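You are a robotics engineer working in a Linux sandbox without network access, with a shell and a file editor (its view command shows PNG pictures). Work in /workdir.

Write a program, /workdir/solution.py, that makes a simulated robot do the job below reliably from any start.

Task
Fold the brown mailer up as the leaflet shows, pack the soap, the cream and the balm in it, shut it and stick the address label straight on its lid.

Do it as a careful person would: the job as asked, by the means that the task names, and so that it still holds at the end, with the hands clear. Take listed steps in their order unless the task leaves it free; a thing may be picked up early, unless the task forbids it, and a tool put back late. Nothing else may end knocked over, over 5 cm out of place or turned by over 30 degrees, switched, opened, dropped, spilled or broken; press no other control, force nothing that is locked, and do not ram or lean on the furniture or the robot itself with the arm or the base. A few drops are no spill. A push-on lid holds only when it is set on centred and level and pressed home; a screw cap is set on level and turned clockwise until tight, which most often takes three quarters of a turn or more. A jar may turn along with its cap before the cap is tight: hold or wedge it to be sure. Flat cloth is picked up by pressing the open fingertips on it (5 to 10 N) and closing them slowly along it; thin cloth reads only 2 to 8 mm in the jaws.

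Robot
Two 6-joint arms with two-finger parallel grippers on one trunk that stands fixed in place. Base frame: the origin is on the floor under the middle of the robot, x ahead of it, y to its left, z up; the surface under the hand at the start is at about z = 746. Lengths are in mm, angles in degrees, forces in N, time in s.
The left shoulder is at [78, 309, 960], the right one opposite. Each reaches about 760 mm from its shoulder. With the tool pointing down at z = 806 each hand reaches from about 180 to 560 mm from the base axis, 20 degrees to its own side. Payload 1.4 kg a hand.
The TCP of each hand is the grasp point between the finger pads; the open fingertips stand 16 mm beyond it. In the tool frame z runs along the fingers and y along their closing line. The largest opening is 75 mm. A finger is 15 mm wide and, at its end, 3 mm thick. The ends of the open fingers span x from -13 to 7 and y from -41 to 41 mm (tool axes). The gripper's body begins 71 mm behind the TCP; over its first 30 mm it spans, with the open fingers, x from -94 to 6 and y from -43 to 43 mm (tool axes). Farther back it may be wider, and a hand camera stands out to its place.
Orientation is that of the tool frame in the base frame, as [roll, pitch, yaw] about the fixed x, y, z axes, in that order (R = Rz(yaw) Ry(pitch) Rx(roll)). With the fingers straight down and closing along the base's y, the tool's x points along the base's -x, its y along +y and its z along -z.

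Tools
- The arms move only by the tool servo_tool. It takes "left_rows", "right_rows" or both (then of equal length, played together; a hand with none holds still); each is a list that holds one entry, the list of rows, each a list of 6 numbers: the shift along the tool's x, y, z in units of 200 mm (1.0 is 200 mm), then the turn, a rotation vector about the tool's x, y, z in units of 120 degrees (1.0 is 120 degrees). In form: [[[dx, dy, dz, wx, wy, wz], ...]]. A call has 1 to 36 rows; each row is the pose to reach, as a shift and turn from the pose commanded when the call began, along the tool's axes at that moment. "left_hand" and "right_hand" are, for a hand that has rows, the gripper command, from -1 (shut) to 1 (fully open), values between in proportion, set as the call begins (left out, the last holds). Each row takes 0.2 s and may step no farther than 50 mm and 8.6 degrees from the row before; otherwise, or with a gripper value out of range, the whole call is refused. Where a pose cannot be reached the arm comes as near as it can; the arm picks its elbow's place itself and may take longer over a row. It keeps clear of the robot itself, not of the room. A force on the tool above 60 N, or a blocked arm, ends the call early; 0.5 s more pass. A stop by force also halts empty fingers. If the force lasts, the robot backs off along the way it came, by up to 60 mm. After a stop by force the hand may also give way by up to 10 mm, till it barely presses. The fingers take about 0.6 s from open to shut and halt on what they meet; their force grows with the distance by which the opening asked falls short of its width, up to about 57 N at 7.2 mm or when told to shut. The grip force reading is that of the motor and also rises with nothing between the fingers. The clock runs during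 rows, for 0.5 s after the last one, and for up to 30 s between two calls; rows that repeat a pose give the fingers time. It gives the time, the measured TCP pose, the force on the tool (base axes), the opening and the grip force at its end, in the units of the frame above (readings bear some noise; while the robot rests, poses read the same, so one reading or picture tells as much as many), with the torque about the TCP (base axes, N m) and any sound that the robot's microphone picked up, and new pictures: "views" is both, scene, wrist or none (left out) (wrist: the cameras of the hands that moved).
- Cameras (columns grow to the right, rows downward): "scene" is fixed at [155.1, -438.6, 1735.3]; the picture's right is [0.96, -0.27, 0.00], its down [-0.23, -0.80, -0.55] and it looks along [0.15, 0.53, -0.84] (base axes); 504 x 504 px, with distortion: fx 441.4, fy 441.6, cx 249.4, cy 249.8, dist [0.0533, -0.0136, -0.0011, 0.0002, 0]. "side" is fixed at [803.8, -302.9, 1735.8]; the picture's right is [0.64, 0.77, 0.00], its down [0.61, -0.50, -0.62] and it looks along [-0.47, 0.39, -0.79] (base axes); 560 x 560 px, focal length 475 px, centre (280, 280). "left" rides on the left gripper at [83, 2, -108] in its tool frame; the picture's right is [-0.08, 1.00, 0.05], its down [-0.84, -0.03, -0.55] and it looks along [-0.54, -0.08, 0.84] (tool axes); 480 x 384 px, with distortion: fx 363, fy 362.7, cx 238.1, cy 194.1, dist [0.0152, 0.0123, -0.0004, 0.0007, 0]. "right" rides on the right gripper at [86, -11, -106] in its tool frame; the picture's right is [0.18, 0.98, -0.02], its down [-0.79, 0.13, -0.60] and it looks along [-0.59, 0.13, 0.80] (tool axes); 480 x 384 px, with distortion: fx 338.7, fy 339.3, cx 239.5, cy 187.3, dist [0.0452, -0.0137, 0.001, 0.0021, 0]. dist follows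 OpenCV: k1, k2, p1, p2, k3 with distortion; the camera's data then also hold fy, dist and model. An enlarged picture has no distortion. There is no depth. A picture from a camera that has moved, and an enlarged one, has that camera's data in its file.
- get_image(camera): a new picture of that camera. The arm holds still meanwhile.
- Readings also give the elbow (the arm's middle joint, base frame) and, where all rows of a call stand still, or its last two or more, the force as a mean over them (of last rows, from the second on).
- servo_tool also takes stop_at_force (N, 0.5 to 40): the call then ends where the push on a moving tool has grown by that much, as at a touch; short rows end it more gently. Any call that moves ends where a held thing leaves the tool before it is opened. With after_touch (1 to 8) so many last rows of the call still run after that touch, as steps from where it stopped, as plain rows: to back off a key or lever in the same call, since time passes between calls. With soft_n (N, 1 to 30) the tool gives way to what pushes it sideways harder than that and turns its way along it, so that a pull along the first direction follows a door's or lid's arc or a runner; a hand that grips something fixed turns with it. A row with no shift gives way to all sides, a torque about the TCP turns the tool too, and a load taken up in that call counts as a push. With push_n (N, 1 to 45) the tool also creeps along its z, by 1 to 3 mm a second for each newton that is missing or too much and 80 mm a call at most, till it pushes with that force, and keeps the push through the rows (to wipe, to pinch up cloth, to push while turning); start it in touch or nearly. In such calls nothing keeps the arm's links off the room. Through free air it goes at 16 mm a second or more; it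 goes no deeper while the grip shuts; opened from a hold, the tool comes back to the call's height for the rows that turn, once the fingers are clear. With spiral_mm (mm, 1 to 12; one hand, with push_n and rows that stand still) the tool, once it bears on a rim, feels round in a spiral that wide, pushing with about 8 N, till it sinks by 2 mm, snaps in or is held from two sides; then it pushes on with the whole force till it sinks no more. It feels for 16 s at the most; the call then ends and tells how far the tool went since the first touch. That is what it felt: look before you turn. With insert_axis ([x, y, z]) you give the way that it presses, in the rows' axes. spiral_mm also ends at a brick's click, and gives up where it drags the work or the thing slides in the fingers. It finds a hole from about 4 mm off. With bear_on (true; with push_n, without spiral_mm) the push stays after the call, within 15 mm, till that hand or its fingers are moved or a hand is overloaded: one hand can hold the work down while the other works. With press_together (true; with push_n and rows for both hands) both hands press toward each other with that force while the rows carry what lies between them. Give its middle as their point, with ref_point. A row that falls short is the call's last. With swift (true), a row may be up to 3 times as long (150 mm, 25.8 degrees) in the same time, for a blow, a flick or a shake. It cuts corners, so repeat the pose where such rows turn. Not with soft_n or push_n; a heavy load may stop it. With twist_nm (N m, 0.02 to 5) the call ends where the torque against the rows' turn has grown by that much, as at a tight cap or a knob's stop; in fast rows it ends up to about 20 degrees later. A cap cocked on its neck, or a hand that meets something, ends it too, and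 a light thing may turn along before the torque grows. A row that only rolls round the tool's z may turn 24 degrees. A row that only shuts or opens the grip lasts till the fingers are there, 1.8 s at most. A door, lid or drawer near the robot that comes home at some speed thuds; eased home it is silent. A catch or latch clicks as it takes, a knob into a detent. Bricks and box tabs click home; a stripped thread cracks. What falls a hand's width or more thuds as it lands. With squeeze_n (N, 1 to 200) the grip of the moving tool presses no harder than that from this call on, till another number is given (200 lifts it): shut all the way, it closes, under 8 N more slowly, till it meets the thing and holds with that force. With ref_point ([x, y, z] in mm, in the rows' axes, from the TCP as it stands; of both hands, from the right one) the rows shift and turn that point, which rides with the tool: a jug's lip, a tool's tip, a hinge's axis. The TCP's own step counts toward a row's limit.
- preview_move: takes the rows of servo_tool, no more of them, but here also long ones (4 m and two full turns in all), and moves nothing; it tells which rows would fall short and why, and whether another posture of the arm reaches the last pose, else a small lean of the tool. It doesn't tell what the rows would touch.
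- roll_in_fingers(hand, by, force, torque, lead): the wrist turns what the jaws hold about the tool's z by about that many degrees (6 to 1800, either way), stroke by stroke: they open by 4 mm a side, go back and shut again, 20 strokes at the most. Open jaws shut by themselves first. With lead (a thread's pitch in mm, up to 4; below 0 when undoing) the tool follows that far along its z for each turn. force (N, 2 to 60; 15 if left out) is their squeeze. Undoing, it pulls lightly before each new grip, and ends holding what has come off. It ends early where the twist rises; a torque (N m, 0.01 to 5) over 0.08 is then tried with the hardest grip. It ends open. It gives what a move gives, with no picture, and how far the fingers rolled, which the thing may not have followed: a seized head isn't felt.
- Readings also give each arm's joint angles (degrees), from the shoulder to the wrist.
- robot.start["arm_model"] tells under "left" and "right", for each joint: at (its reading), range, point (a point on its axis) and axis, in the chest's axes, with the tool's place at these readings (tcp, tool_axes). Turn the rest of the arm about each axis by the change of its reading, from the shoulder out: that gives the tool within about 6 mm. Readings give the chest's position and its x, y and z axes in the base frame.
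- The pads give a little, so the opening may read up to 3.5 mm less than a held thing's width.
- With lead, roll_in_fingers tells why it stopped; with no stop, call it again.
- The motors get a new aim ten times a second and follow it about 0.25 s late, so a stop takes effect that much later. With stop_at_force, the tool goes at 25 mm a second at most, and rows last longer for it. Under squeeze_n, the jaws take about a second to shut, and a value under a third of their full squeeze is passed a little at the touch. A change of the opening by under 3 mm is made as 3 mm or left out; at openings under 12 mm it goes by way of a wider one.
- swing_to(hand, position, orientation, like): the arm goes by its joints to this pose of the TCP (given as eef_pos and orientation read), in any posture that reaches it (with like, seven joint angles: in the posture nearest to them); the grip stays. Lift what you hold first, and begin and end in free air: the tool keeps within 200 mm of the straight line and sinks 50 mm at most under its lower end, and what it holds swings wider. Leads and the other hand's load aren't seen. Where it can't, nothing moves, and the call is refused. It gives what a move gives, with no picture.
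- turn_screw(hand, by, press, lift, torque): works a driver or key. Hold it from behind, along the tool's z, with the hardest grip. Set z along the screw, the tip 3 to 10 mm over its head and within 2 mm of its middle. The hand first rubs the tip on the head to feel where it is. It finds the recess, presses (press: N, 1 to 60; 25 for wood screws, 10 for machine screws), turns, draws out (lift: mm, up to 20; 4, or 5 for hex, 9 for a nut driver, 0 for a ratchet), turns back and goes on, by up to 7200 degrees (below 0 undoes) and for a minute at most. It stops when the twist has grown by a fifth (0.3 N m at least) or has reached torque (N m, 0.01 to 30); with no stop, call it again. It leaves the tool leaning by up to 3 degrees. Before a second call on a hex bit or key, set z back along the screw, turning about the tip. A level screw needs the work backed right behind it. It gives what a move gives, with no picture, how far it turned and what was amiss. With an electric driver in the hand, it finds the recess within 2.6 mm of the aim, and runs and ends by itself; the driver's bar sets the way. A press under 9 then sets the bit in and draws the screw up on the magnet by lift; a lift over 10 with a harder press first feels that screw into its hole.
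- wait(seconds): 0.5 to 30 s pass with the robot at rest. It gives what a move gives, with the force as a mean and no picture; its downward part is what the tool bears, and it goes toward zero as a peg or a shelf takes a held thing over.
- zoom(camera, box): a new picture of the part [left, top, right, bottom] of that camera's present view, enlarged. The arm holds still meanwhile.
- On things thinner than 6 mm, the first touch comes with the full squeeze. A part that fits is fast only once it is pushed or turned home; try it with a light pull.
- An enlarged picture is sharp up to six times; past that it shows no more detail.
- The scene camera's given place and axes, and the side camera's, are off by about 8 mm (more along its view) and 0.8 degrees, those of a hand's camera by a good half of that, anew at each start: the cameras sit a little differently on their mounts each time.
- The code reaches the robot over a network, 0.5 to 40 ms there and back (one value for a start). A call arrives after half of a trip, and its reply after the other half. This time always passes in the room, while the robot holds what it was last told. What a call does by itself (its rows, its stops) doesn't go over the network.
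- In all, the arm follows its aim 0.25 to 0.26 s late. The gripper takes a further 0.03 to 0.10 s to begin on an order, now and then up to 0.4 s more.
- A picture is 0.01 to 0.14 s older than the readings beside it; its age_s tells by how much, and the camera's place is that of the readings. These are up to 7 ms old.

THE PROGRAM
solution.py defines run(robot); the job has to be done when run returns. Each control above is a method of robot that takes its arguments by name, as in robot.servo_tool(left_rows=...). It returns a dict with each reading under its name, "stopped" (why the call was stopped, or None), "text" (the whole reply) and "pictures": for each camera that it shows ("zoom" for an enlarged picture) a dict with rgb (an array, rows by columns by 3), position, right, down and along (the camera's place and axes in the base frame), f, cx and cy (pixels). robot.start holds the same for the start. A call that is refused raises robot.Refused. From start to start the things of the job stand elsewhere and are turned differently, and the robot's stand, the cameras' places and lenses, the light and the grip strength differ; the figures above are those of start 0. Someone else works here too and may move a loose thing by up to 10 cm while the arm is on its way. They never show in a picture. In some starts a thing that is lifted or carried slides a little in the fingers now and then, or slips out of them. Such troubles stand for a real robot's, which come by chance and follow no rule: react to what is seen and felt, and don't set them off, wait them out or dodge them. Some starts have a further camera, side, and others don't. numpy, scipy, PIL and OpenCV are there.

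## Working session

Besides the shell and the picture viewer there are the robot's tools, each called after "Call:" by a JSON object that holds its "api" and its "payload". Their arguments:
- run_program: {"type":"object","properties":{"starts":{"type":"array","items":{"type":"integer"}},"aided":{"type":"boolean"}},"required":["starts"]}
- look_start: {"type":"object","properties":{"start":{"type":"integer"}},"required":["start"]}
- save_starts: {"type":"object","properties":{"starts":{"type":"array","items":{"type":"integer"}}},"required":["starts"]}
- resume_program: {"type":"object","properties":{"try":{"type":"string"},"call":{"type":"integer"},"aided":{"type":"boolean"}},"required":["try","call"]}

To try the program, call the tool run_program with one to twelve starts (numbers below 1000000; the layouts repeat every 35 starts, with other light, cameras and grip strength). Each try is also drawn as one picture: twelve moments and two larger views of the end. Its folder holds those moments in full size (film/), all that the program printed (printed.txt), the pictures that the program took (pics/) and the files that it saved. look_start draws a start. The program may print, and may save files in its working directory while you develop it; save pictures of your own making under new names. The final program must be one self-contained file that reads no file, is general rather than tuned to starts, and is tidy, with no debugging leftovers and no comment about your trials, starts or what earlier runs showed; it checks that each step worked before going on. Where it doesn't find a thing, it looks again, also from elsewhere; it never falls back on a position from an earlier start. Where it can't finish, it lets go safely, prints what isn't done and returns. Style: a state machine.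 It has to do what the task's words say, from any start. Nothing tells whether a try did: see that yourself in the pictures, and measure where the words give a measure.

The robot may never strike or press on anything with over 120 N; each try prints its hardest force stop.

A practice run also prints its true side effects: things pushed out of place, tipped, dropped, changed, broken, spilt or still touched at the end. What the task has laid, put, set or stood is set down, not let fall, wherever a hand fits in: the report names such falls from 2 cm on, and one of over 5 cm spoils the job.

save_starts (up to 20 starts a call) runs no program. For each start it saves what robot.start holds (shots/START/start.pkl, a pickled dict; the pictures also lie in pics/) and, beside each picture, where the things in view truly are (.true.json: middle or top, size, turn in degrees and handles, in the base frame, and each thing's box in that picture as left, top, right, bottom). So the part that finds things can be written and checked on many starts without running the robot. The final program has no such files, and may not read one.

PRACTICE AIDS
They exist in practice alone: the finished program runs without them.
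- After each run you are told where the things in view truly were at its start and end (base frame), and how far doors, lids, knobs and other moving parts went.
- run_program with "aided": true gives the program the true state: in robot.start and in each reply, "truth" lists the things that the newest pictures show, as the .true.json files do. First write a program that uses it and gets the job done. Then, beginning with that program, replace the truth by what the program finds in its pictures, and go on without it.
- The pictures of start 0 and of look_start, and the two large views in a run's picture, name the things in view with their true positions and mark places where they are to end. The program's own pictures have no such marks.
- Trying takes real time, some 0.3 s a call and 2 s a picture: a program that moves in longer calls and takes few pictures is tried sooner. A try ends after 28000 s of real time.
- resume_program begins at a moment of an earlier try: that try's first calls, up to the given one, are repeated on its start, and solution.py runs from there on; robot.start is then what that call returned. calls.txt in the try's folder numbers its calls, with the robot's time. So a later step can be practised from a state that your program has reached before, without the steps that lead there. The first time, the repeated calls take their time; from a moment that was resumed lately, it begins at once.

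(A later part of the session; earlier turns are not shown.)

```bash
cd /workdir && cat src/h_walls.py; sed -n 60,92p src/b_card.py; grep -h "front l at" runs/08[02]_*/notes.txt | grep -v "\[-[56]" | sed 's/  */ /g; s/.*err//' | cut -c1-130
```

```text
from g_sight import *  # DEV


# ---------------------------------------------------------------- front and back walls, ears

OVERBEND, SET_AT = 140.0, 150.0


def turned_for_folding(x, y):
    """The farther left the blank lies, the more it is turned and moved off for the left hand to get under its lid."""
    return placed(np.clip(392 + 0.33 * y, x, x + 40), y, np.clip(13 + 0.13 * y, 4, 24))


class WallFolder(Looker):
    """Card springs back by about two fifths, so each crease is held far beyond square until it sets."""

    def flap_rim(self, side, u, outer=0.0, roll=0.0):
        angles = {side + " outer": outer, side + " top": roll / 2, side + " inner": roll / 2}
        return self.rim(side + " inner", (u, SIGN[side] * INNER_END), SIGN[side] * 90, angles)

    def pry(self, hand):
        """Get a fingertip under the side flap: bear on its edge and carry that up until the crease gives, then slide in."""
        arm, way, opening = self.arms[hand], SIGN[hand], 50
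        rim, spot = self.flap_rim(hand, -2), vec(0, way * opening / 2, TIP[2])
        inward = -rim[:3, 1]

        def at(out, up, tilt):
            return fork(rim, way, opening, tilt, 0, out, up + 1.9 * math.sin(math.radians(tilt)))

        def astray():
            return apply(arm.pose, spot) - apply(arm.goal, spot)

        def table():
            self.rig.press(hand, -3 * EZ, 2)
            return astray()[2] + 0.3

        for _ in range(3 * (self.face(hand + " inner", (0, way * INNER_END, 0))[0][2] < 9)):
            self.go(hand, at(7, 22, 12), opening, [at(7, 0, 12)], 40)
            z = table()
            self.rig.play({hand: [at(out, z, 12) for out in (7, 5, 3, 1, -0.5, -0.5, -0.5)]}, None,
                          {hand: [push * inward - 1.5 * EZ for push in (0, 0.8, 1.5, 1.8, 2.7, 2.7, 3)]})
            rolls = (0, 2, 5, 9, 14, 20, 27, 34, 41, 48, 52)
            arc = [self.flap_rim(hand, -2, min(roll / 2, 3), roll) for roll in rolls]
            self.rig.play({hand: [shifted(at(-0.5, z, 12), (r - rim)[:3, 3]) for r in arc]}, None,
                          {hand: [r[:3, :3] @ vec(0, -min(3.5 + a / 3, 7.5), min(0.3 + a / 16, 2)) for r, a in zip(arc, rolls)]})
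            st(self, "rubbed", hand, spot)  # TRACE
            if astray() @ arc[-1][:3, 1] > -10:
                self.rig.call("wait", seconds=2)
                st(self, "rubbed", hand, spot)  # TRACE
                self.rig.line(hand, [at(12, 75, 20)])
                break
        self.go(hand, at(9, 25, 45), opening, [at(7, 0, 45)], 50)
        z = table()
        st(self, "set", hand, spot)  # TRACE
        self.rig.play({hand: [at(out, z, 45) for out in (7, 5, 2, -1, -4, -7)]}, None,
                      {hand: [0 * inward, inward, 2 * inward - 0.3 * EZ]})
        st(self, "wedged", hand, spot)  # TRACE

    def tip_up(self):
        """Take the left flap and swing the blank up round its front crease, so that the lid leaves the table."""
        hand, roll = "left", 40
        turned = turned_for_folding(*self.place[:2, 3])

        def grasp(lean, angle=0.0, share=0.0, opening=THICK):
            tipping = blend(self.place, turned, share) @ folded({"bottom": angle})["bottom"] @ inv(self.place)
            return tipping @ fork(self.flap_rim(hand, 28, 0, roll), 1, opening, 90, lean, depth=24)

        lean, swing = self.choose(
            hand, [(abs(b - 20) / 100 - a / 15, (b, a)) for b in range(0, 46, 5) for a in (55, 60, 65)],
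            [(lambda b, a, k=k: grasp(b, k * a), {}, THICK) for k in (0, 0.5, 1)]
            + [(lambda b, a: grasp(b, 22, 1), {}, THICK)], False, ["left inner"])
        self.hold("right", -2, [-45], 24)
        self.pry(hand)
        self.rig.line(hand, [fork(self.flap_rim(hand, -2), 1, 50, 48, 0, -18, 9),
                             shifted(grasp(lean, opening=50), -9 * EZ)], 40)
        st(self, "under", hand)  # TRACE
        self.rig.play({hand: [shifted(grasp(lean, opening=w), -k * EZ)
                              for w, k in ((34, 9), (18, 9), (3, 8), (3, 4), (3, 0))]}, {hand: 0})
        st(self, "gripped", hand)  # TRACE
        if self.arms[hand].opening < 1:
            raise Failure("the side flap did not come off the table")
        self.hold("right", -88, [-45], 18, [{}, {"bottom": swing}])
        self.rig.line(hand, [grasp(lean, a) for a in np.arange(5, swing + 1, 5)], 60)
        st(self, "swung", hand)  # TRACE
        self.rig.call("wait", seconds=6)
        self.rig.line(hand, [grasp(lean, a) for a in np.arange(swing - 5, 24, -5)], 60)
        self.angles.update({"bottom": 22, "front": 0, "left top": 13})
        self.release("right")
        self.rig.line(hand, [grasp(lean, 22, k) for k in (0, 0.33, 0.67, 1)], 50)
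        self.place = turned
        self.hold("right", -88, [-45], 14)
        self.rig.grip(hand, 30)
        self.rig.line(hand, [backed(self.arms[hand].goal, 65)])
        st(self, "released", hand)  # TRACE

    def behind(self, panel, point, changes, off=0.0):
        """A stop on the outer face of a panel, in the shape that the mailer has after these changes."""
        angles = self.shape(changes)
        place, normal = self.face(panel, (*point, -off), angles)
        return Stop(place, -normal, angles)

    def raise_back(self):
        """Prop the lid on the left fingers, press the bottom down and swing the back wall upright."""
        if "right" not in self.holds:
            self.hold("right", -88, [-45], 14, [{"bottom": 22, "front": 0}])
            self.angles.update(bottom=min(self.angles["front"] - 5, 22), front=0)
            self.look("left", "lid", "left wing")
        stops = [self.behind("lid", (138, v), {"left wing": w}, off) for v, w, off in ((150, 0, 16), (114, 10, 16), (78, 40, 4))]
        stops += [self.behind("lid", (150, 78), {"bottom": 0, "back": a, "left wing": w})
                  for a, w in ((44, 40), (62, 20), (80, 0), (98, 0))]
        outside, under, *poses = self.plan("left", stops, mate=False)
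        self.go("left", outside, 0, [under, shifted(poses[0], -6 * EZ), poses[0]])
        self.hold("right", 12, [25], 26, [{"bottom": 0, "front": 27, "back": a} for a in (90, 100)])
        self.angles.update(bottom=0, front=27, back=50)
        self.shove("left", poses[1:], [-2.5 * s.normal for s in stops[3:]], 35)
        st(self, "raised", "left")  # TRACE
        self.rig.call("wait", seconds=6)
        self.rig.line("left", poses[-2:0:-1], 80)
        self.release("right")
        st(self, "let go", "left")  # TRACE

    def crease(self, hand, panel, point, shapes, force, seconds, rest):
        """Push on a panel's outer face so that the mailer goes through these shapes, and ease back to one of them."""
        stops = [self.behind(panel, point, a, 10 * (i == 0)) for i, a in enumerate(shapes)]
        poses = self.plan(hand, stops)
        self.go(hand, poses[0], 0)
        self.shove(hand, poses, [-force * s.normal * min(1, i / 3) for i, s in enumerate(stops)], 35)
        st(self, panel, hand)  # TRACE
        self.rig.call("wait", seconds=seconds)
        self.rig.line(hand, poses[rest:-1][::-1], 45)
        st(self, panel, hand)  # TRACE

    def square_back(self, hand):
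        """Nearly upright, the back wall has its ear under the side flap's way and its lid behind it."""
        self.crease(hand, "lid", (175, SIGN[hand] * 70), [{"back": self.angles["back"]}, {"back": 87}], 2.5, 0.5, 0)
        self.angles["back"] = 85

    def bear_down(self, hand, wall, spot=TIP):
        """Press a wall on over while its ears give way, and keep it there until its crease has set."""
        arm, force = self.arms[hand], 10.0
        push = unit(self.panel(wall, {wall: OVERBEND})[:3, 2] - 2.2 * EZ)
        for _ in range(10):
            self.rig.press(hand, force * push, 4)
            u, _, z = apply(inv(self.place) @ arm.pose, spot)
            along = DEPTH + (u if wall == "front" else -u)
            angle = 180 - math.degrees(math.atan2(z - 5, along))
            st(self, f"{wall} {force:.0f} N {angle:.0f}", hand)  # TRACE
            force = np.clip(force + np.clip(1.5 * (SET_AT - angle), -7, 5), 4, 30)
        self.rig.press(hand, 3 * push, 3)
        self.angles.update({wall: 88, f"left {wall} ear": -14, f"right {wall} ear": -14})

    def hold_flap(self):
        if self.holds.get("right") != "flap":
            self.hold("right", 0, [-188], 36, [{"back": a} for a in range(70, 145, 8)], 72)

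    def set_back(self):
        now = self.angles["back"]
        steps = np.linspace(now, 118, 1 + math.ceil((118 - now) / 25))
        # A push high on the lid is light, and does not drag the blank round the hand that holds it.
        stops = [self.behind("lid", (np.interp(a, (85, 118), (190, 148)), 60), {"back": a}, 9 * (a == now)) for a in steps]
        stops += [self.behind("back", point, {"back": a}) for point, a in (((126, 55), 124), ((110, 38), 129), ((110, 38), OVERBEND))]
        stops[-1].lean = 15
        poses = self.plan("left", stops)
        pushes = [-s.normal * 4 * min(1, (s.angles["back"] - now) / 90) for s in stops]
        for i in (-3, -2):
            pushes[i] += 2 * unit(stops[-2].point - stops[-4].point)
        self.go("left", poses[0], 0)
        self.shove("left", poses, pushes, 35)
        st(self, "back", "left")  # TRACE
        self.bear_down("left", "back")
        self.rig.line("left", poses[max(0, np.searchsorted(steps, 82) - 1):-1][::-1], 80)
        st(self, "back", "left")  # TRACE

    def set_front(self):
        """Carry the front wall's edge up on an open finger, then push it on over with the fingertip."""
        hand, opening = "left", 26
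        crease = self.rim("bottom", (-DEPTH, 26), 180)
        steps = [self.angles["front"] - 8] + [a for a in range(40, 146, 15) if a > self.angles["front"] + 5]

        def at(way, tilt, lean, angle, out=0.0):
            edge = 62.6 * vec(math.cos(math.radians(angle)), math.sin(math.radians(angle))) + (0, MID)
            slope = math.radians(max(angle, 90 - tilt))
            tip = edge - 11 * vec(math.cos(slope), math.sin(slope))
            return fork(crease, way, opening, tilt, lean, tip[0] + MID + out, max(tip[1], 5))

        pick = self.choose(
            hand, [(abs(t - 20) / 40 + abs(b) / 100, (w, t, b)) for w in (1, -1) for t in (8, 14, 20) for b in (-20, 0, 20)],
            [(lambda w, t, b, a=a: at(w, t, b, a, 6), self.shape({"front": 0}), opening) for a in (steps[0], 90, 145)])
        first = at(*pick, steps[0], 6)
        self.go(hand, shifted(first, 40 * EZ), opening, [first])
        poses = [at(*pick, a) for a in steps]
        self.shove(hand, poses, [max(0, a - 25) / 24 * self.panel("front", {"front": a})[:3, 2] for a in steps], 11)
        st(self, "front", hand)  # TRACE
        self.bear_down(hand, "front", vec(0, pick[0] * opening / 2, TIP[2]))
        self.rig.line(hand, [at(*pick, a) for a in (130, 110, 90, 70)] + [shifted(at(*pick, 70), 30 * EZ)], 80)
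        st(self, "front", hand)  # TRACE

    def fold_ear(self, side, wall):
        """The push is low on the ear, so that it hardly tips the wall that carries it."""
        ear, end = f"{side} {wall} ear", 157
        now, upright = self.angles[ear], self.angles[wall]
        steps = np.linspace(now, end, 1 + math.ceil((end - now) / 24))
        sunk = min(upright, 76) if ear == "left back ear" else upright
        shapes = [{ear: a, wall: np.interp(a, (90, end), (upright, sunk))} for a in steps]
        point = (70 if wall == "back" else -68, SIGN[side] * 139)
        self.crease(side, ear, point, shapes, 2.0, 8, max(0, np.searchsorted(steps, 86) - 1))
        self.angles.update({ear: 93, wall: sunk})
        "bottom": Panel(None, (-DEPTH, 0), -EY, both([(-DEPTH, WIDTH, 0), (DEPTH, WIDTH, 0)]), slots),
        "front": Panel(None, (-DEPTH, 0), EY, both(
            [(-DEPTH, 95.7, 0), (-119.1, 95.7, 1), (-119.1, 11, 1), (-113.6, 9.5, 1), (-109.6, 5.5, 1),
             (-108.1, 0.1, 1)])),
        "back": Panel("bottom", (DEPTH, 0), -EY, both([(DEPTH, 95.7, 0), (LID_AT, 95.7, 0)])),
        "lid": Panel("back", (LID_AT, 0), -EY, both(
            [(LID_AT, 87.7, 0), (220.7, 87.7, 1), (228.4, 87.7, 1), (228.4, 82.7, 0)])),
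        "tuck": Panel("lid", (TUCK_AT, 0), -EY, both(
            [(TUCK_AT, 82.7, 1), (264.4, 82.7, 1), (272.1, 81.2, 1), (278.5, 76.8, 1), (282.9, 70.4, 1),
             (TUCK_END, 62.7, 1)])),
    }
    ear = [(59.4, EAR_AT, 1), (59.4, 144, 1), (62.6, EAR_END, 1), (101.3, EAR_END, 1), (115.1, 122.8, 1),
           (116.9, EAR_AT, 0)]
    for side, s in SIGN.items():
        for name, parent, at, rim in (
            ("outer", "bottom", WIDTH, [(-56.5, WIDTH, 1), (-57.7, 104, 1), (-57.7, 162.2, 0), (57.7, 162.2, 1),
                                        (57.7, 104, 1), (56.5, WIDTH, 0)]),
            ("top", side + " outer", TOP_AT, [(-53.7, TOP_AT, 1), (-53.6, INNER_AT, 0), (53.6, INNER_AT, 1),
                                              (53.7, TOP_AT, 0)]),
            ("inner", side + " top", INNER_AT, [
                (-53.6, INNER_AT, 1), (-50.7, INNER_END, 1), (-40.5, INNER_END, 0), (-38.5, 232.5, 0),
                (-20.5, 232.5, 0), (-18.5, INNER_END, 1), (18.5, INNER_END, 0), (20.5, 232.5, 0), (38.5, 232.5, 0),
                (40.5, INNER_END, 1), (50.7, INNER_END, 1), (53.6, INNER_AT, 0)]),
            ("front ear", "front", EAR_AT, [(-x, y, cut) for x, y, cut in ear]),
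            ("back ear", "back", EAR_AT, ear),
            ("wing", "lid", WING_AT, [(121.4, WING_AT, 1), (123.9, 98, 1), (130.6, 110, 1), (141.2, 122.2, 1),
                                      (153.7, 132.2, 1), (167.9, WING_END, 1), (202.9, WING_END, 1),
                                      (221.2, WING_AT, 0)]),
        ):
            panels[f"{side} {name}"] = Panel(parent, (0, s * at), s * EX, [(x, s * y, cut) for x, y, cut in rim])
    return panels


 [4.7 1.6 6.1] F [-2.7 0.7 4.6] w 26.00 TRUE box[402, -1, 761] yaw9 tilt0 front=136
 [8.3 2.5 5.3] F [-2.2 1. 4.6] w 25.90 TRUE box[446, 13, 757] yaw6 tilt0 front=133
 [1.8 1.6 3.7] F [-3.5 1.9 5. ] w 26.00 TRUE Rfront ear=-2 box[431, -6, 745] yaw7 tilt0 front=136
 [4. 2.1 5.5] F [-3.9 1.5 6.6] w 26.10 TRUE Rfront ear=-2 box[390, -9, 744] yaw7 tilt0 front=136
 [-3.6 0.9 3.9] F [-3. -3.4 4.5] w 26.20 TRUE Lfront ear=-3 Rfront ear=-3 box[392, -68, 744] yaw2 tilt0 front=138
 [4.5 1.5 6.6] F [-3.5 1.6 4.9] w 26.10 TRUE Lfront ear=-2 Rfront ear=-2 box[370, -66, 741] yaw0 tilt0 front=137
 [1.9 1.5 5.2] F [-3.8 1.5 6. ] w 26.00 TRUE Lfront ear=-2 Rfront ear=-3 box[431, -30, 757] yaw4 tilt0 front=137
 [-4.9 0.6 4.8] F [-9. 4.6 6.1] w 26.00 TRUE box[474, -30, 758] yaw-4 tilt0 front=137
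 [0.2 1.6 5.1] F [-4.7 2.5 6.2] w 26.00 TRUE Lfront ear=-3 Rfront ear=-3 box[425, -12, 750] yaw6 tilt0 front=138
 [0.4 2. 4.3] F [-3.2 3. 6. ] w 26.00 TRUE Rfront ear=-2 box[388, -62, 749] yaw1 tilt0 front=136
```

```bash
cd /workdir && cp -r src src_088 && python3 - <<'E'
import sys; sys.path.insert(0,'tools')
from ed import *
sub('k_lid','''CURL = ((52, 7, 62), (64, 12, 62), (77, 15, 62), (90, 17, 62), (100, 21, 56), (101, 28, 47), (103, 35, 47), (106, 42, 47),
        (111, 48, 47), (115, 53, 47), (115, 58, 47), (115, 63, 47))''','''CURL = ((52, 4, 62), (64, 7, 62), (77, 9, 62), (88, 10, 62), (97, 12, 60), (100, 20, 56), (101, 28, 47), (103, 35, 47),
        (106, 42, 47), (111, 48, 47), (115, 53, 47), (115, 58, 47), (115, 63, 47))''')
between('k_lid','    def on_wing(self','    def turn_wing','''    def on_wing(self, hand, lean, angle, along=66):
        s = SIGN[hand]
        rim = self.rim(hand + " wing", (LID_AT + along, s * (WING_AT + 26)), 0, self.shape({hand + " wing": angle}))
        return fork(rim, s, THICK, 90, -s * lean)

    def take_wing(self, hand, pose):
        self.go(hand, backed(pose, 50), 32, [pose])
        self.rig.grip(hand, 0)
        st(self, "wing gripped", hand)  # TRACE
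        if not 1 < self.arms[hand].opening < 5:
            raise Failure("the wing is not in the fingers")

    def free_wing(self, hand):
        self.rig.grip(hand, 26, 2)
        self.rig.line(hand, [backed(self.arms[hand].goal, 50)])
        st(self, "wing free", hand)  # TRACE

''')
sub('k_lid','self.take_wing(hand, lean, now)','self.take_wing(hand, self.on_wing(hand, lean, now))')
sub('k_lid','''for a in np.linspace(end, rest, 10)])
        self.rig.grip(hand, 26, 2)
        self.rig.line(hand, [backed(self.arms[hand].goal, 50)])
        st(self, "wing free", hand)  # TRACE
''','''for a in np.linspace(end, rest, 10)])
        self.free_wing(hand)
''')
between('k_lid','    def brace(self','    def raise_lid','''    def hold_lid(self, hand):
        """Grip the folded wing, below the tuck's way. Gives the tool's pose on the lid."""
        angle = self.angles[hand + " wing"]
        lean, = self.choose(hand, [(abs(b - 62) / 40, (b,)) for b in range(46, 75, 4)],
                            [(lambda b, k=k: backed(self.on_wing(hand, b, angle, 52), k), self.shape({"tuck": 97}), 26)
                             for k in (0, 50)], skip=[hand + " wing"])
        self.take_wing(hand, self.on_wing(hand, lean, angle, 52))
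        return inv(self.panel("lid")) @ self.arms[hand].goal

    def brace(self, hand):
        """Set a fingertip against the middle of the back wall, as a stop for the light box. Gives its way out."""
        self.park(hand)
        clear, touch = self.plan(hand, [self.behind("back", (106, SIGN[hand] * v), {}, off) for v, off in ((30, 12), (0, 0))])
        self.go(hand, clear, 0, [touch], 40)
        return clear

''')
E
cat tools/ed.py; sed -n '/def play/,/def grip/p' src/c_rig.py; sed -n '/def grip/,/def picture/p' src/c_rig.py
```

```text
def sub(f,a,b,n=1):
    f=f if '/' in f else '/workdir/src/'+f+'.py'
    s=open(f).read(); assert a in s,(f,a); open(f,'w').write(s.replace(a,b) if n==0 else s.replace(a,b,n))
def between(f,a,b,new):
    f=f if '/' in f else '/workdir/src/'+f+'.py'
    s=open(f).read(); i=s.index(a); j=s.index(b,i) if b else len(s); open(f,'w').write(s[:i]+new+s[j:])
    def play(self, paths, grips=None, pushes=None, **options):
        """Run row poses for one or both hands, with a push of the fingertips for each row."""
        count = max(len(p) for p in paths.values())
        paths = {h: p + p[-1:] * (count - len(p)) for h, p in paths.items()}
        pushes = {h: list((pushes or {}).get(h, [np.zeros(3)])) for h in paths}
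        pushes = {h: p + p[-1:] * (count - len(p)) for h, p in pushes.items()}
        first, shortfalls = 0, 0
        for _ in range(count // 36 + 6):
            part = slice(first, min(first + 36, count))
            args = {h + "_rows": [self.arms[h].rows(p[part], pushes[h][part])] for h, p in paths.items()}
            for h, width in (grips or {}).items():
                args[h + "_hand"] = float(np.clip(width / 37.5 - 1, -1, 1))
            reply = self.call("servo_tool", **args, **options)
            stopped = reply["stopped"] or ""
            short = "".join(str(text) for key, text in reply.items() if "out of reach" in key)
            for h in paths if stopped else ():
                self.arms[h].restart()
            for h in (h for h in HANDS if stopped and h not in paths):
                # A stop commands both hands to where they are, so the idle one has to take up its push again.
                goal, push = self.arms[h].goal, self.arms[h].push
                self.arms[h].restart()
                if push.any():
                    self.call("servo_tool", **{h + "_rows": [self.arms[h].rows([goal] * 3, [push] * 3)]})
            # Card that springs away from the fingers counts as lost; whoever carries checks the grip.
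            blocked = stopped and "left the tool" not in stopped
            for h in paths if blocked or short else ():
                self.settle(h, reply)
            shortfalls += bool(short)
            if blocked or shortfalls > 1:
                break
            if stopped or short:
                row = re.search(r"row (\d+)", stopped or short)
                first = min(first + int(row[1]), part.stop) - 1 if row else part.stop - 1
                continue
            for h in paths:
                if abs(self.arms[h].way[0]) == 1:
                    self.arms[h].slack = self.arms[h].way[0]
            first = part.stop
            if first == count:
                return
        raise Failure(f"a move of the {' and '.join(paths)} hand ended early")

    def settle(self, hand, reply):
        """After a call that ended early, command the hand to where it is."""
        self.arms[hand].restart()
        try:
            self.call("swing_to", hand=hand, position=list(reply[hand + "_eef_pos"]),
                      orientation=list(reply[hand + "_orientation"]))
        except self.robot.Refused:
            pass

    def line(self, hand, poses, speed=100, grip=None, push=(0, 0, 0), **options):
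        path = through(self.arms[hand].goal, poses, speed)
        self.play({hand: path}, None if grip is None else {hand: grip}, {hand: [vec(*push)]}, **options)

    def press(self, hand, push, rows=3):
        arm = self.arms[hand]
        self.play({hand: [arm.goal] * rows}, None, {hand: np.linspace(arm.push, push, rows + 1)[1:]})

    def grip(self, hand, width, rows=3, **options):
    def grip(self, hand, width, rows=3, **options):
        self.play({hand: [self.arms[hand].goal] * rows}, {hand: width}, **options)

    def sweep(self, hand, a, b):
        """Row poses from a to b: the fingertips go straight while the wrist turns the way its joints allow."""
        arm = self.arms[hand]
        qa, qb = arm.joints(a), arm.joints(b)
        pa, pb = apply(a, TIP), apply(b, TIP)
        n = steps_between(a, b, 40, 7.0)
        for _ in range(30):
            path = [tip_pose(pa + s * (pb - pa), arm.true_pose(qa + s * (qb - qa), 0.0)[:3, :3])
                    for s in np.arange(1, n + 1) / n]
            if arm.chain.margin(arm.posture(path)[0]).min() < 1:
                path = [arm.true_pose(qa + s * (qb - qa), 0.0) for s in np.arange(1, n + 1) / n]
            if all(steps_between(p, q, 44, 7.6) == 1 for p, q in zip([a] + path, path)):
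                break
            n += 1 + n // 10
        return path

    def picture(self, camera):
```

```bash
cd /workdir && python3 - <<'E'
import sys; sys.path.insert(0,'tools')
from ed import *
between('k_lid','CURL = ','\n\n\nclass Closer','''CURL = ((52, 4, 62), (64, 7, 62), (77, 9, 62), (88, 10, 62), (97, 12, 60))
SWING = ((100, 20, 56), (101, 28, 47), (103, 35, 47), (106, 42, 47), (111, 48, 47), (115, 53, 47), (115, 58, 47), (115, 63, 47))''')
between('k_lid','        def swing(pose','        for lid, tilt, on_tuck in ((67','''        def swing(pose, tuck, lid, on_tuck, opening=span):
            self.angles.update(tuck=tuck, lid=lid)
            on_face = (min(90 + 7 * lid, 220) - on_tuck * (47 + 108 * math.cos(math.radians(tuck)))) / 80
            push = on_tuck * self.panel("tuck")[:3, 2] + on_face * self.panel("lid")[:3, 2] + extra
            path = through(arm.goal, [shifted(pose, shallow * corner(lid)[:3, 1])], 40)
            pushes, stop = np.linspace(arm.push, push, len(path) + 1)[1:], self.arms[mate].goal
            if clear is None:
                wing = [blend(stop, self.panel("lid") @ held, (i + 1) / len(path)) for i in range(len(path))]
                self.rig.play({hand: path, mate: wing}, {hand: opening}, {hand: pushes})
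            else:
                self.rig.play({hand: path, mate: [stop]}, {hand: opening},
                              {hand: pushes, mate: [-0.7 * max(p @ ahead, 0) * ahead for p in pushes]})
                self.place = shifted(origin, ((self.arms[mate].tip - apply(stop, TIP)) @ ahead) * ahead)
            st(self, f"swing {tuck:.0f} {lid:.0f} {extra} {gap(origin, self.place)[0]:.1f}", hand); "MOCK" in globals() and note(why(self, hand, arm.goal, self.angles, opening))  # TRACE
            lag = apply(path[-1], TIP) - arm.tip
            extra[:] = np.clip(extra + 0.08 * lag, -3, 3)
            return np.linalg.norm(lag)

        bent, ajar, tucked = self.angles["tuck"], self.angles["lid"], self.tucked_in()
        start, end = (bent, ajar, CURL[0][2], 14), (110, 66, span)
        lean, = self.choose(hand, [(b / 150, (b,)) for b in range(0, 51, 5)],
                            [(lambda b, k=k: at(b, *k), self.shape({"tuck": k[0], "lid": k[1]}), k[2])
                             for k in (end if tucked else start, end)], False, ["tuck", "lid", "front"])
        # The other hand holds the lid back until the tuck is level, and then stops the box from sliding away.
        held, clear = (None, self.brace(mate)) if tucked else (self.hold_lid(mate), None)
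        trail = [shifted(on_lid(ajar, 140), 15 * EZ) if tucked else at(lean, *start)]
        self.go(hand, trail[0], span if tucked else start[2])
        origin, extra, shallow = self.place, np.zeros(3), 0.0
        for step in () if tucked else CURL + SWING:
            if step == SWING[0]:
                self.free_wing(mate)
                clear = self.brace(mate)
            tuck, lid, opening = max(step[0], bent + 4), max(step[1], ajar), step[2]
            trail.append(at(lean, tuck, lid, opening))
            lag = swing(trail[-1], tuck, lid, min(0.05 * tuck - 1, 4.2), opening)
            seen = tuck in (100, 106) and self.glance(hand, {"tuck": tuck, "lid": lid})
            if (tuck < 110 and lag > 19) or (seen and seen.angles["tuck"] < tuck - 16 and seen.angles["lid"] > lid + 5):
                self.rig.line(hand, trail[::-1], 60, start[2])
                self.angles.update(tuck=bent + 5, lid=max(ajar, SPRING * (lid - 11)))
                raise Failure("the tuck has not curled")
            if seen and not seen.vague().any():
                miss = arm.tip - apply(at(lean, seen.angles["tuck"], seen.angles["lid"], opening), TIP)
                shallow += 0.7 * np.clip(miss @ corner(lid)[:3, 1] - shallow, -8, 8)
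                note("shallow", shallow)  # TRACE
''')
sub('g_sight','return seen if seen.share() > 0.5 and not seen.vague().any() else None','return seen if seen.share() > 0.5 else None')
sub('n_job','''        self.make_way("right")
        self.shut_lid("right")''','''        self.make_way("left")
        self.shut_lid("right")''')
sub('n_job','''        """If the blank has slipped toward the robot, push it back by the front edges of its side flaps."""''','''        """If the blank has slipped toward the robot, push it off by the ears of its back wall."""''')
sub('n_job','vec(-DEPTH - 6, 185, 0)','vec(DEPTH - 4, 125, 12)')
sub('h_walls','''        crease = self.rim("bottom", (-DEPTH, 26), 180)
''','')
sub('h_walls','''        def at(way, tilt, lean, angle, out=0.0):
            edge = 62.6 * vec(math.cos(math.radians(angle)), math.sin(math.radians(angle))) + (0, MID)
            slope = math.radians(max(angle, 90 - tilt))
            tip = edge - 11 * vec(math.cos(slope), math.sin(slope))
            return fork(crease, way, opening, tilt, lean, tip[0] + MID + out, max(tip[1], 5))

        pick = self.choose(
            hand, [(abs(t - 20) / 40 + abs(b) / 100, (w, t, b)) for w in (1, -1) for t in (8, 14, 20) for b in (-20, 0, 20)],
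            [(lambda w, t, b, a=a: at(w, t, b, a, 6), self.shape({"front": 0}), opening) for a in (steps[0], 90, 145)])
''','''        def at(way, tilt, lean, v, angle, out=0.0):
            tip = polar(62.6, angle) - polar(11, max(angle, 90 - tilt)) + MID
            return fork(self.rim("bottom", (-DEPTH, v), 180), way, opening, tilt, lean, tip[0] + out, max(tip[1], 5))

        # The nearer the push is to the hand that holds the blank, the less it turns it.
        options = [(abs(t - 20) / 40 + abs(b) / 100 + v / 130, (w, t, b, v))
                   for w in (1, -1) for t in (8, 14, 20) for b in (-20, 0, 20) for v in (22, -22, -36)]
        pick = self.choose(hand, options, [(lambda *o, a=a: at(*o, a, 6), self.shape({"front": 0}), opening)
                                           for a in (steps[0], 90, 145)])
''')
sub('h_walls','[-188], 36,','[-188], 40,')
sub('k_lid','stops.append(Stop(point, normal, shape))','stops.append(Stop(point, normal, shape, ["tuck"] if i else ()))')
E
export OMP_NUM_THREADS=1; tools/bm part 082_start190/ck_438.pkl 15 60 | cut -c1-150; tools/bm part 082_start189/ck_141.pkl 14 60 | grep "choose\|slide [lr]\|FAIL"; for lt in "54 48" "54 70" "40 65"; do set -- $lt; L=$1 T=$2 tools/bm re 082_start188/ck_456.pkl 13 60 | grep "plan left\|FAIL\|no room" | head -2; done
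```

```text
[438 0s] == CHECKPOINT lid TRUE 
[439 3s] choose right (45,) [0. 0.]
[439 3s] choose left (70,) [1.1 0. ]
[439 3s] q[ 41  13 150 -51 131  13] margin 25 plate 67 table 56 mate 382 tuck -3 boxes [35, 651, 580, 491, 474, 188]
[443 15s] q[ 32  38  63  54  51 -49] margin 34 plate 246 table 159 mate 54 tuck 11 boxes [38, 252, 467, 309, 292, 305]
[444 16s] q[ 32  35  70  49  52 -49] margin 39 plate 231 table 159 mate 52 tuck 13 boxes [38, 253, 475, 304, 286, 299]
[445 17s] q[ 33  33  75  46  52 -48] margin 42 plate 220 table 159 mate 51 tuck 15 boxes [38, 253, 478, 298, 280, 292]
[446 18s] q[ 33  33  77  43  52 -48] margin 45 plate 214 table 159 mate 51 tuck 15 boxes [38, 253, 477, 293, 275, 287]
[447 19s] q[ 33  33  80  40  52 -48] margin 48 plate 209 table 159 mate 53 lid 14 boxes [38, 253, 477, 290, 271, 282]
[449 21s] search left 3 [12. 12.] [0 0]
[450 25s] plan left ['74/66/126', '69/55/126'] [0.  0.3]
[452 33s] q[ 34  31  86  36  53 -47] margin 51 plate 193 table 157 mate 55 lid 10 boxes [38, 253, 488, 285, 266, 279]
[455 33s] look [0. 0. 0.] 90%/3  lid 20(99) tuck 100(99)   0s
[455 33s] glance False TRUE 
[455 33s] shallow 0.00
[456 34s] q[ 37  24 100  22  58 -46] margin 56 plate 172 table 146 mate 69 lid 2 boxes [38, 254, 527, 282, 264, 283]
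[457 35s] q[ 39  20 110  11  63 -47] margin 61 plate 154 table 133 mate 73 lid 2 boxes [38, 254, 555, 279, 262, 282]
[458 36s] q[ 42  18 118   0  68 -48] margin 57 plate 137 table 119 mate 77 lid 3 boxes [38, 255, 570, 276, 261, 281]
[461 36s] look [0. 0. 0.] 90%/3  lid 42(99) tuck 106(99)   0s
[461 36s] glance False TRUE 
[461 36s] shallow 0.00
[462 37s] q[ 44  18 124  -9  72 -50] margin 51 plate 122 table 105 mate 78 lid 4 boxes [38, 255, 575, 274, 259, 279]
[463 38s] q[ 45  19 128 -17  76 -52] margin 47 plate 108 table 95 mate 77 lid 5 boxes [38, 256, 578, 273, 257, 277]
[464 39s] q[ 47  20 132 -26  79 -54] margin 43 plate 91 table 85 mate 79 lid 5 boxes [38, 256, 583, 272, 257, 276]
[465 40s] q[ 49  22 136 -34  83 -56] margin 39 plate 77 table 75 mate 79 lid 5 boxes [38, 257, 587, 271, 256, 276]
[466 41s] q[ 50  22 138 -37  84 -55] margin 37 plate 59 table 65 mate 83 lid 7 boxes [38, 257, 598, 272, 258, 278]
[467 41s] q[ 49  21 135 -29  80 -52] margin 40 plate 65 table 66 mate 82 lid 10 boxes [38, 257, 598, 272, 259, 277]
[468 42s] q[ 47  20 131 -19  74 -48] margin 44 plate 80 table 70 mate 81 lid 12 boxes [38, 256, 597, 272, 258, 275]
[469 43s] q[ 44  22 124  -7  67 -45] margin 51 plate 97 table 73 mate 79 lid 14 boxes [38, 255, 588, 272, 257, 272]
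[470 44s]  TRUE 
[471 45s]  TRUE 
[475 49s] TRUE 
[480 57s] look [0. 0. 0.] 90%/3  lid 90(99) tuck 90(99)   0s
[480 57s] == CHECKPOINT peel TRUE 
[480 57s] wall 3 cpu 3
[141 0s] slide left -180/0/150 0.00
[142 3s] slide right -120/8/180 0.00
[176 58s] choose left (-1, 20, 20, -22) [0. 0. 0.]
[459 4s] plan left ['87/66/-90', '81/77/-90', '87/66/-90', '87/66/-90', '87/66/-90', '87/66/-90', '87/66/-90'] [0.  0.4 0.  0.  0.  0.  0. ]
[486 59s] plan left ['87/66/162', '74/66/144'] [0.1 0.4]
[459 4s] plan left ['87/66/-90', '87/66/-90', '83/55/-90', '83/55/-90', '83/55/-90', '83/55/-90', '83/55/-90'] [0.  0.8 0.  0.  0.1 0.1 0. ]
[486 57s] plan left ['87/66/162', '74/66/144'] [0.1 0.4]
[459 4s] plan left ['87/66/-72', '81/77/-72', '83/55/-90', '83/55/-90', '83/55/-90', '83/55/-90', '83/55/-90'] [0.  0.4 0.  0.  0.  0.  0.1]
[486 56s] plan left ['87/66/162', '74/66/144'] [0.1 0.4]
```

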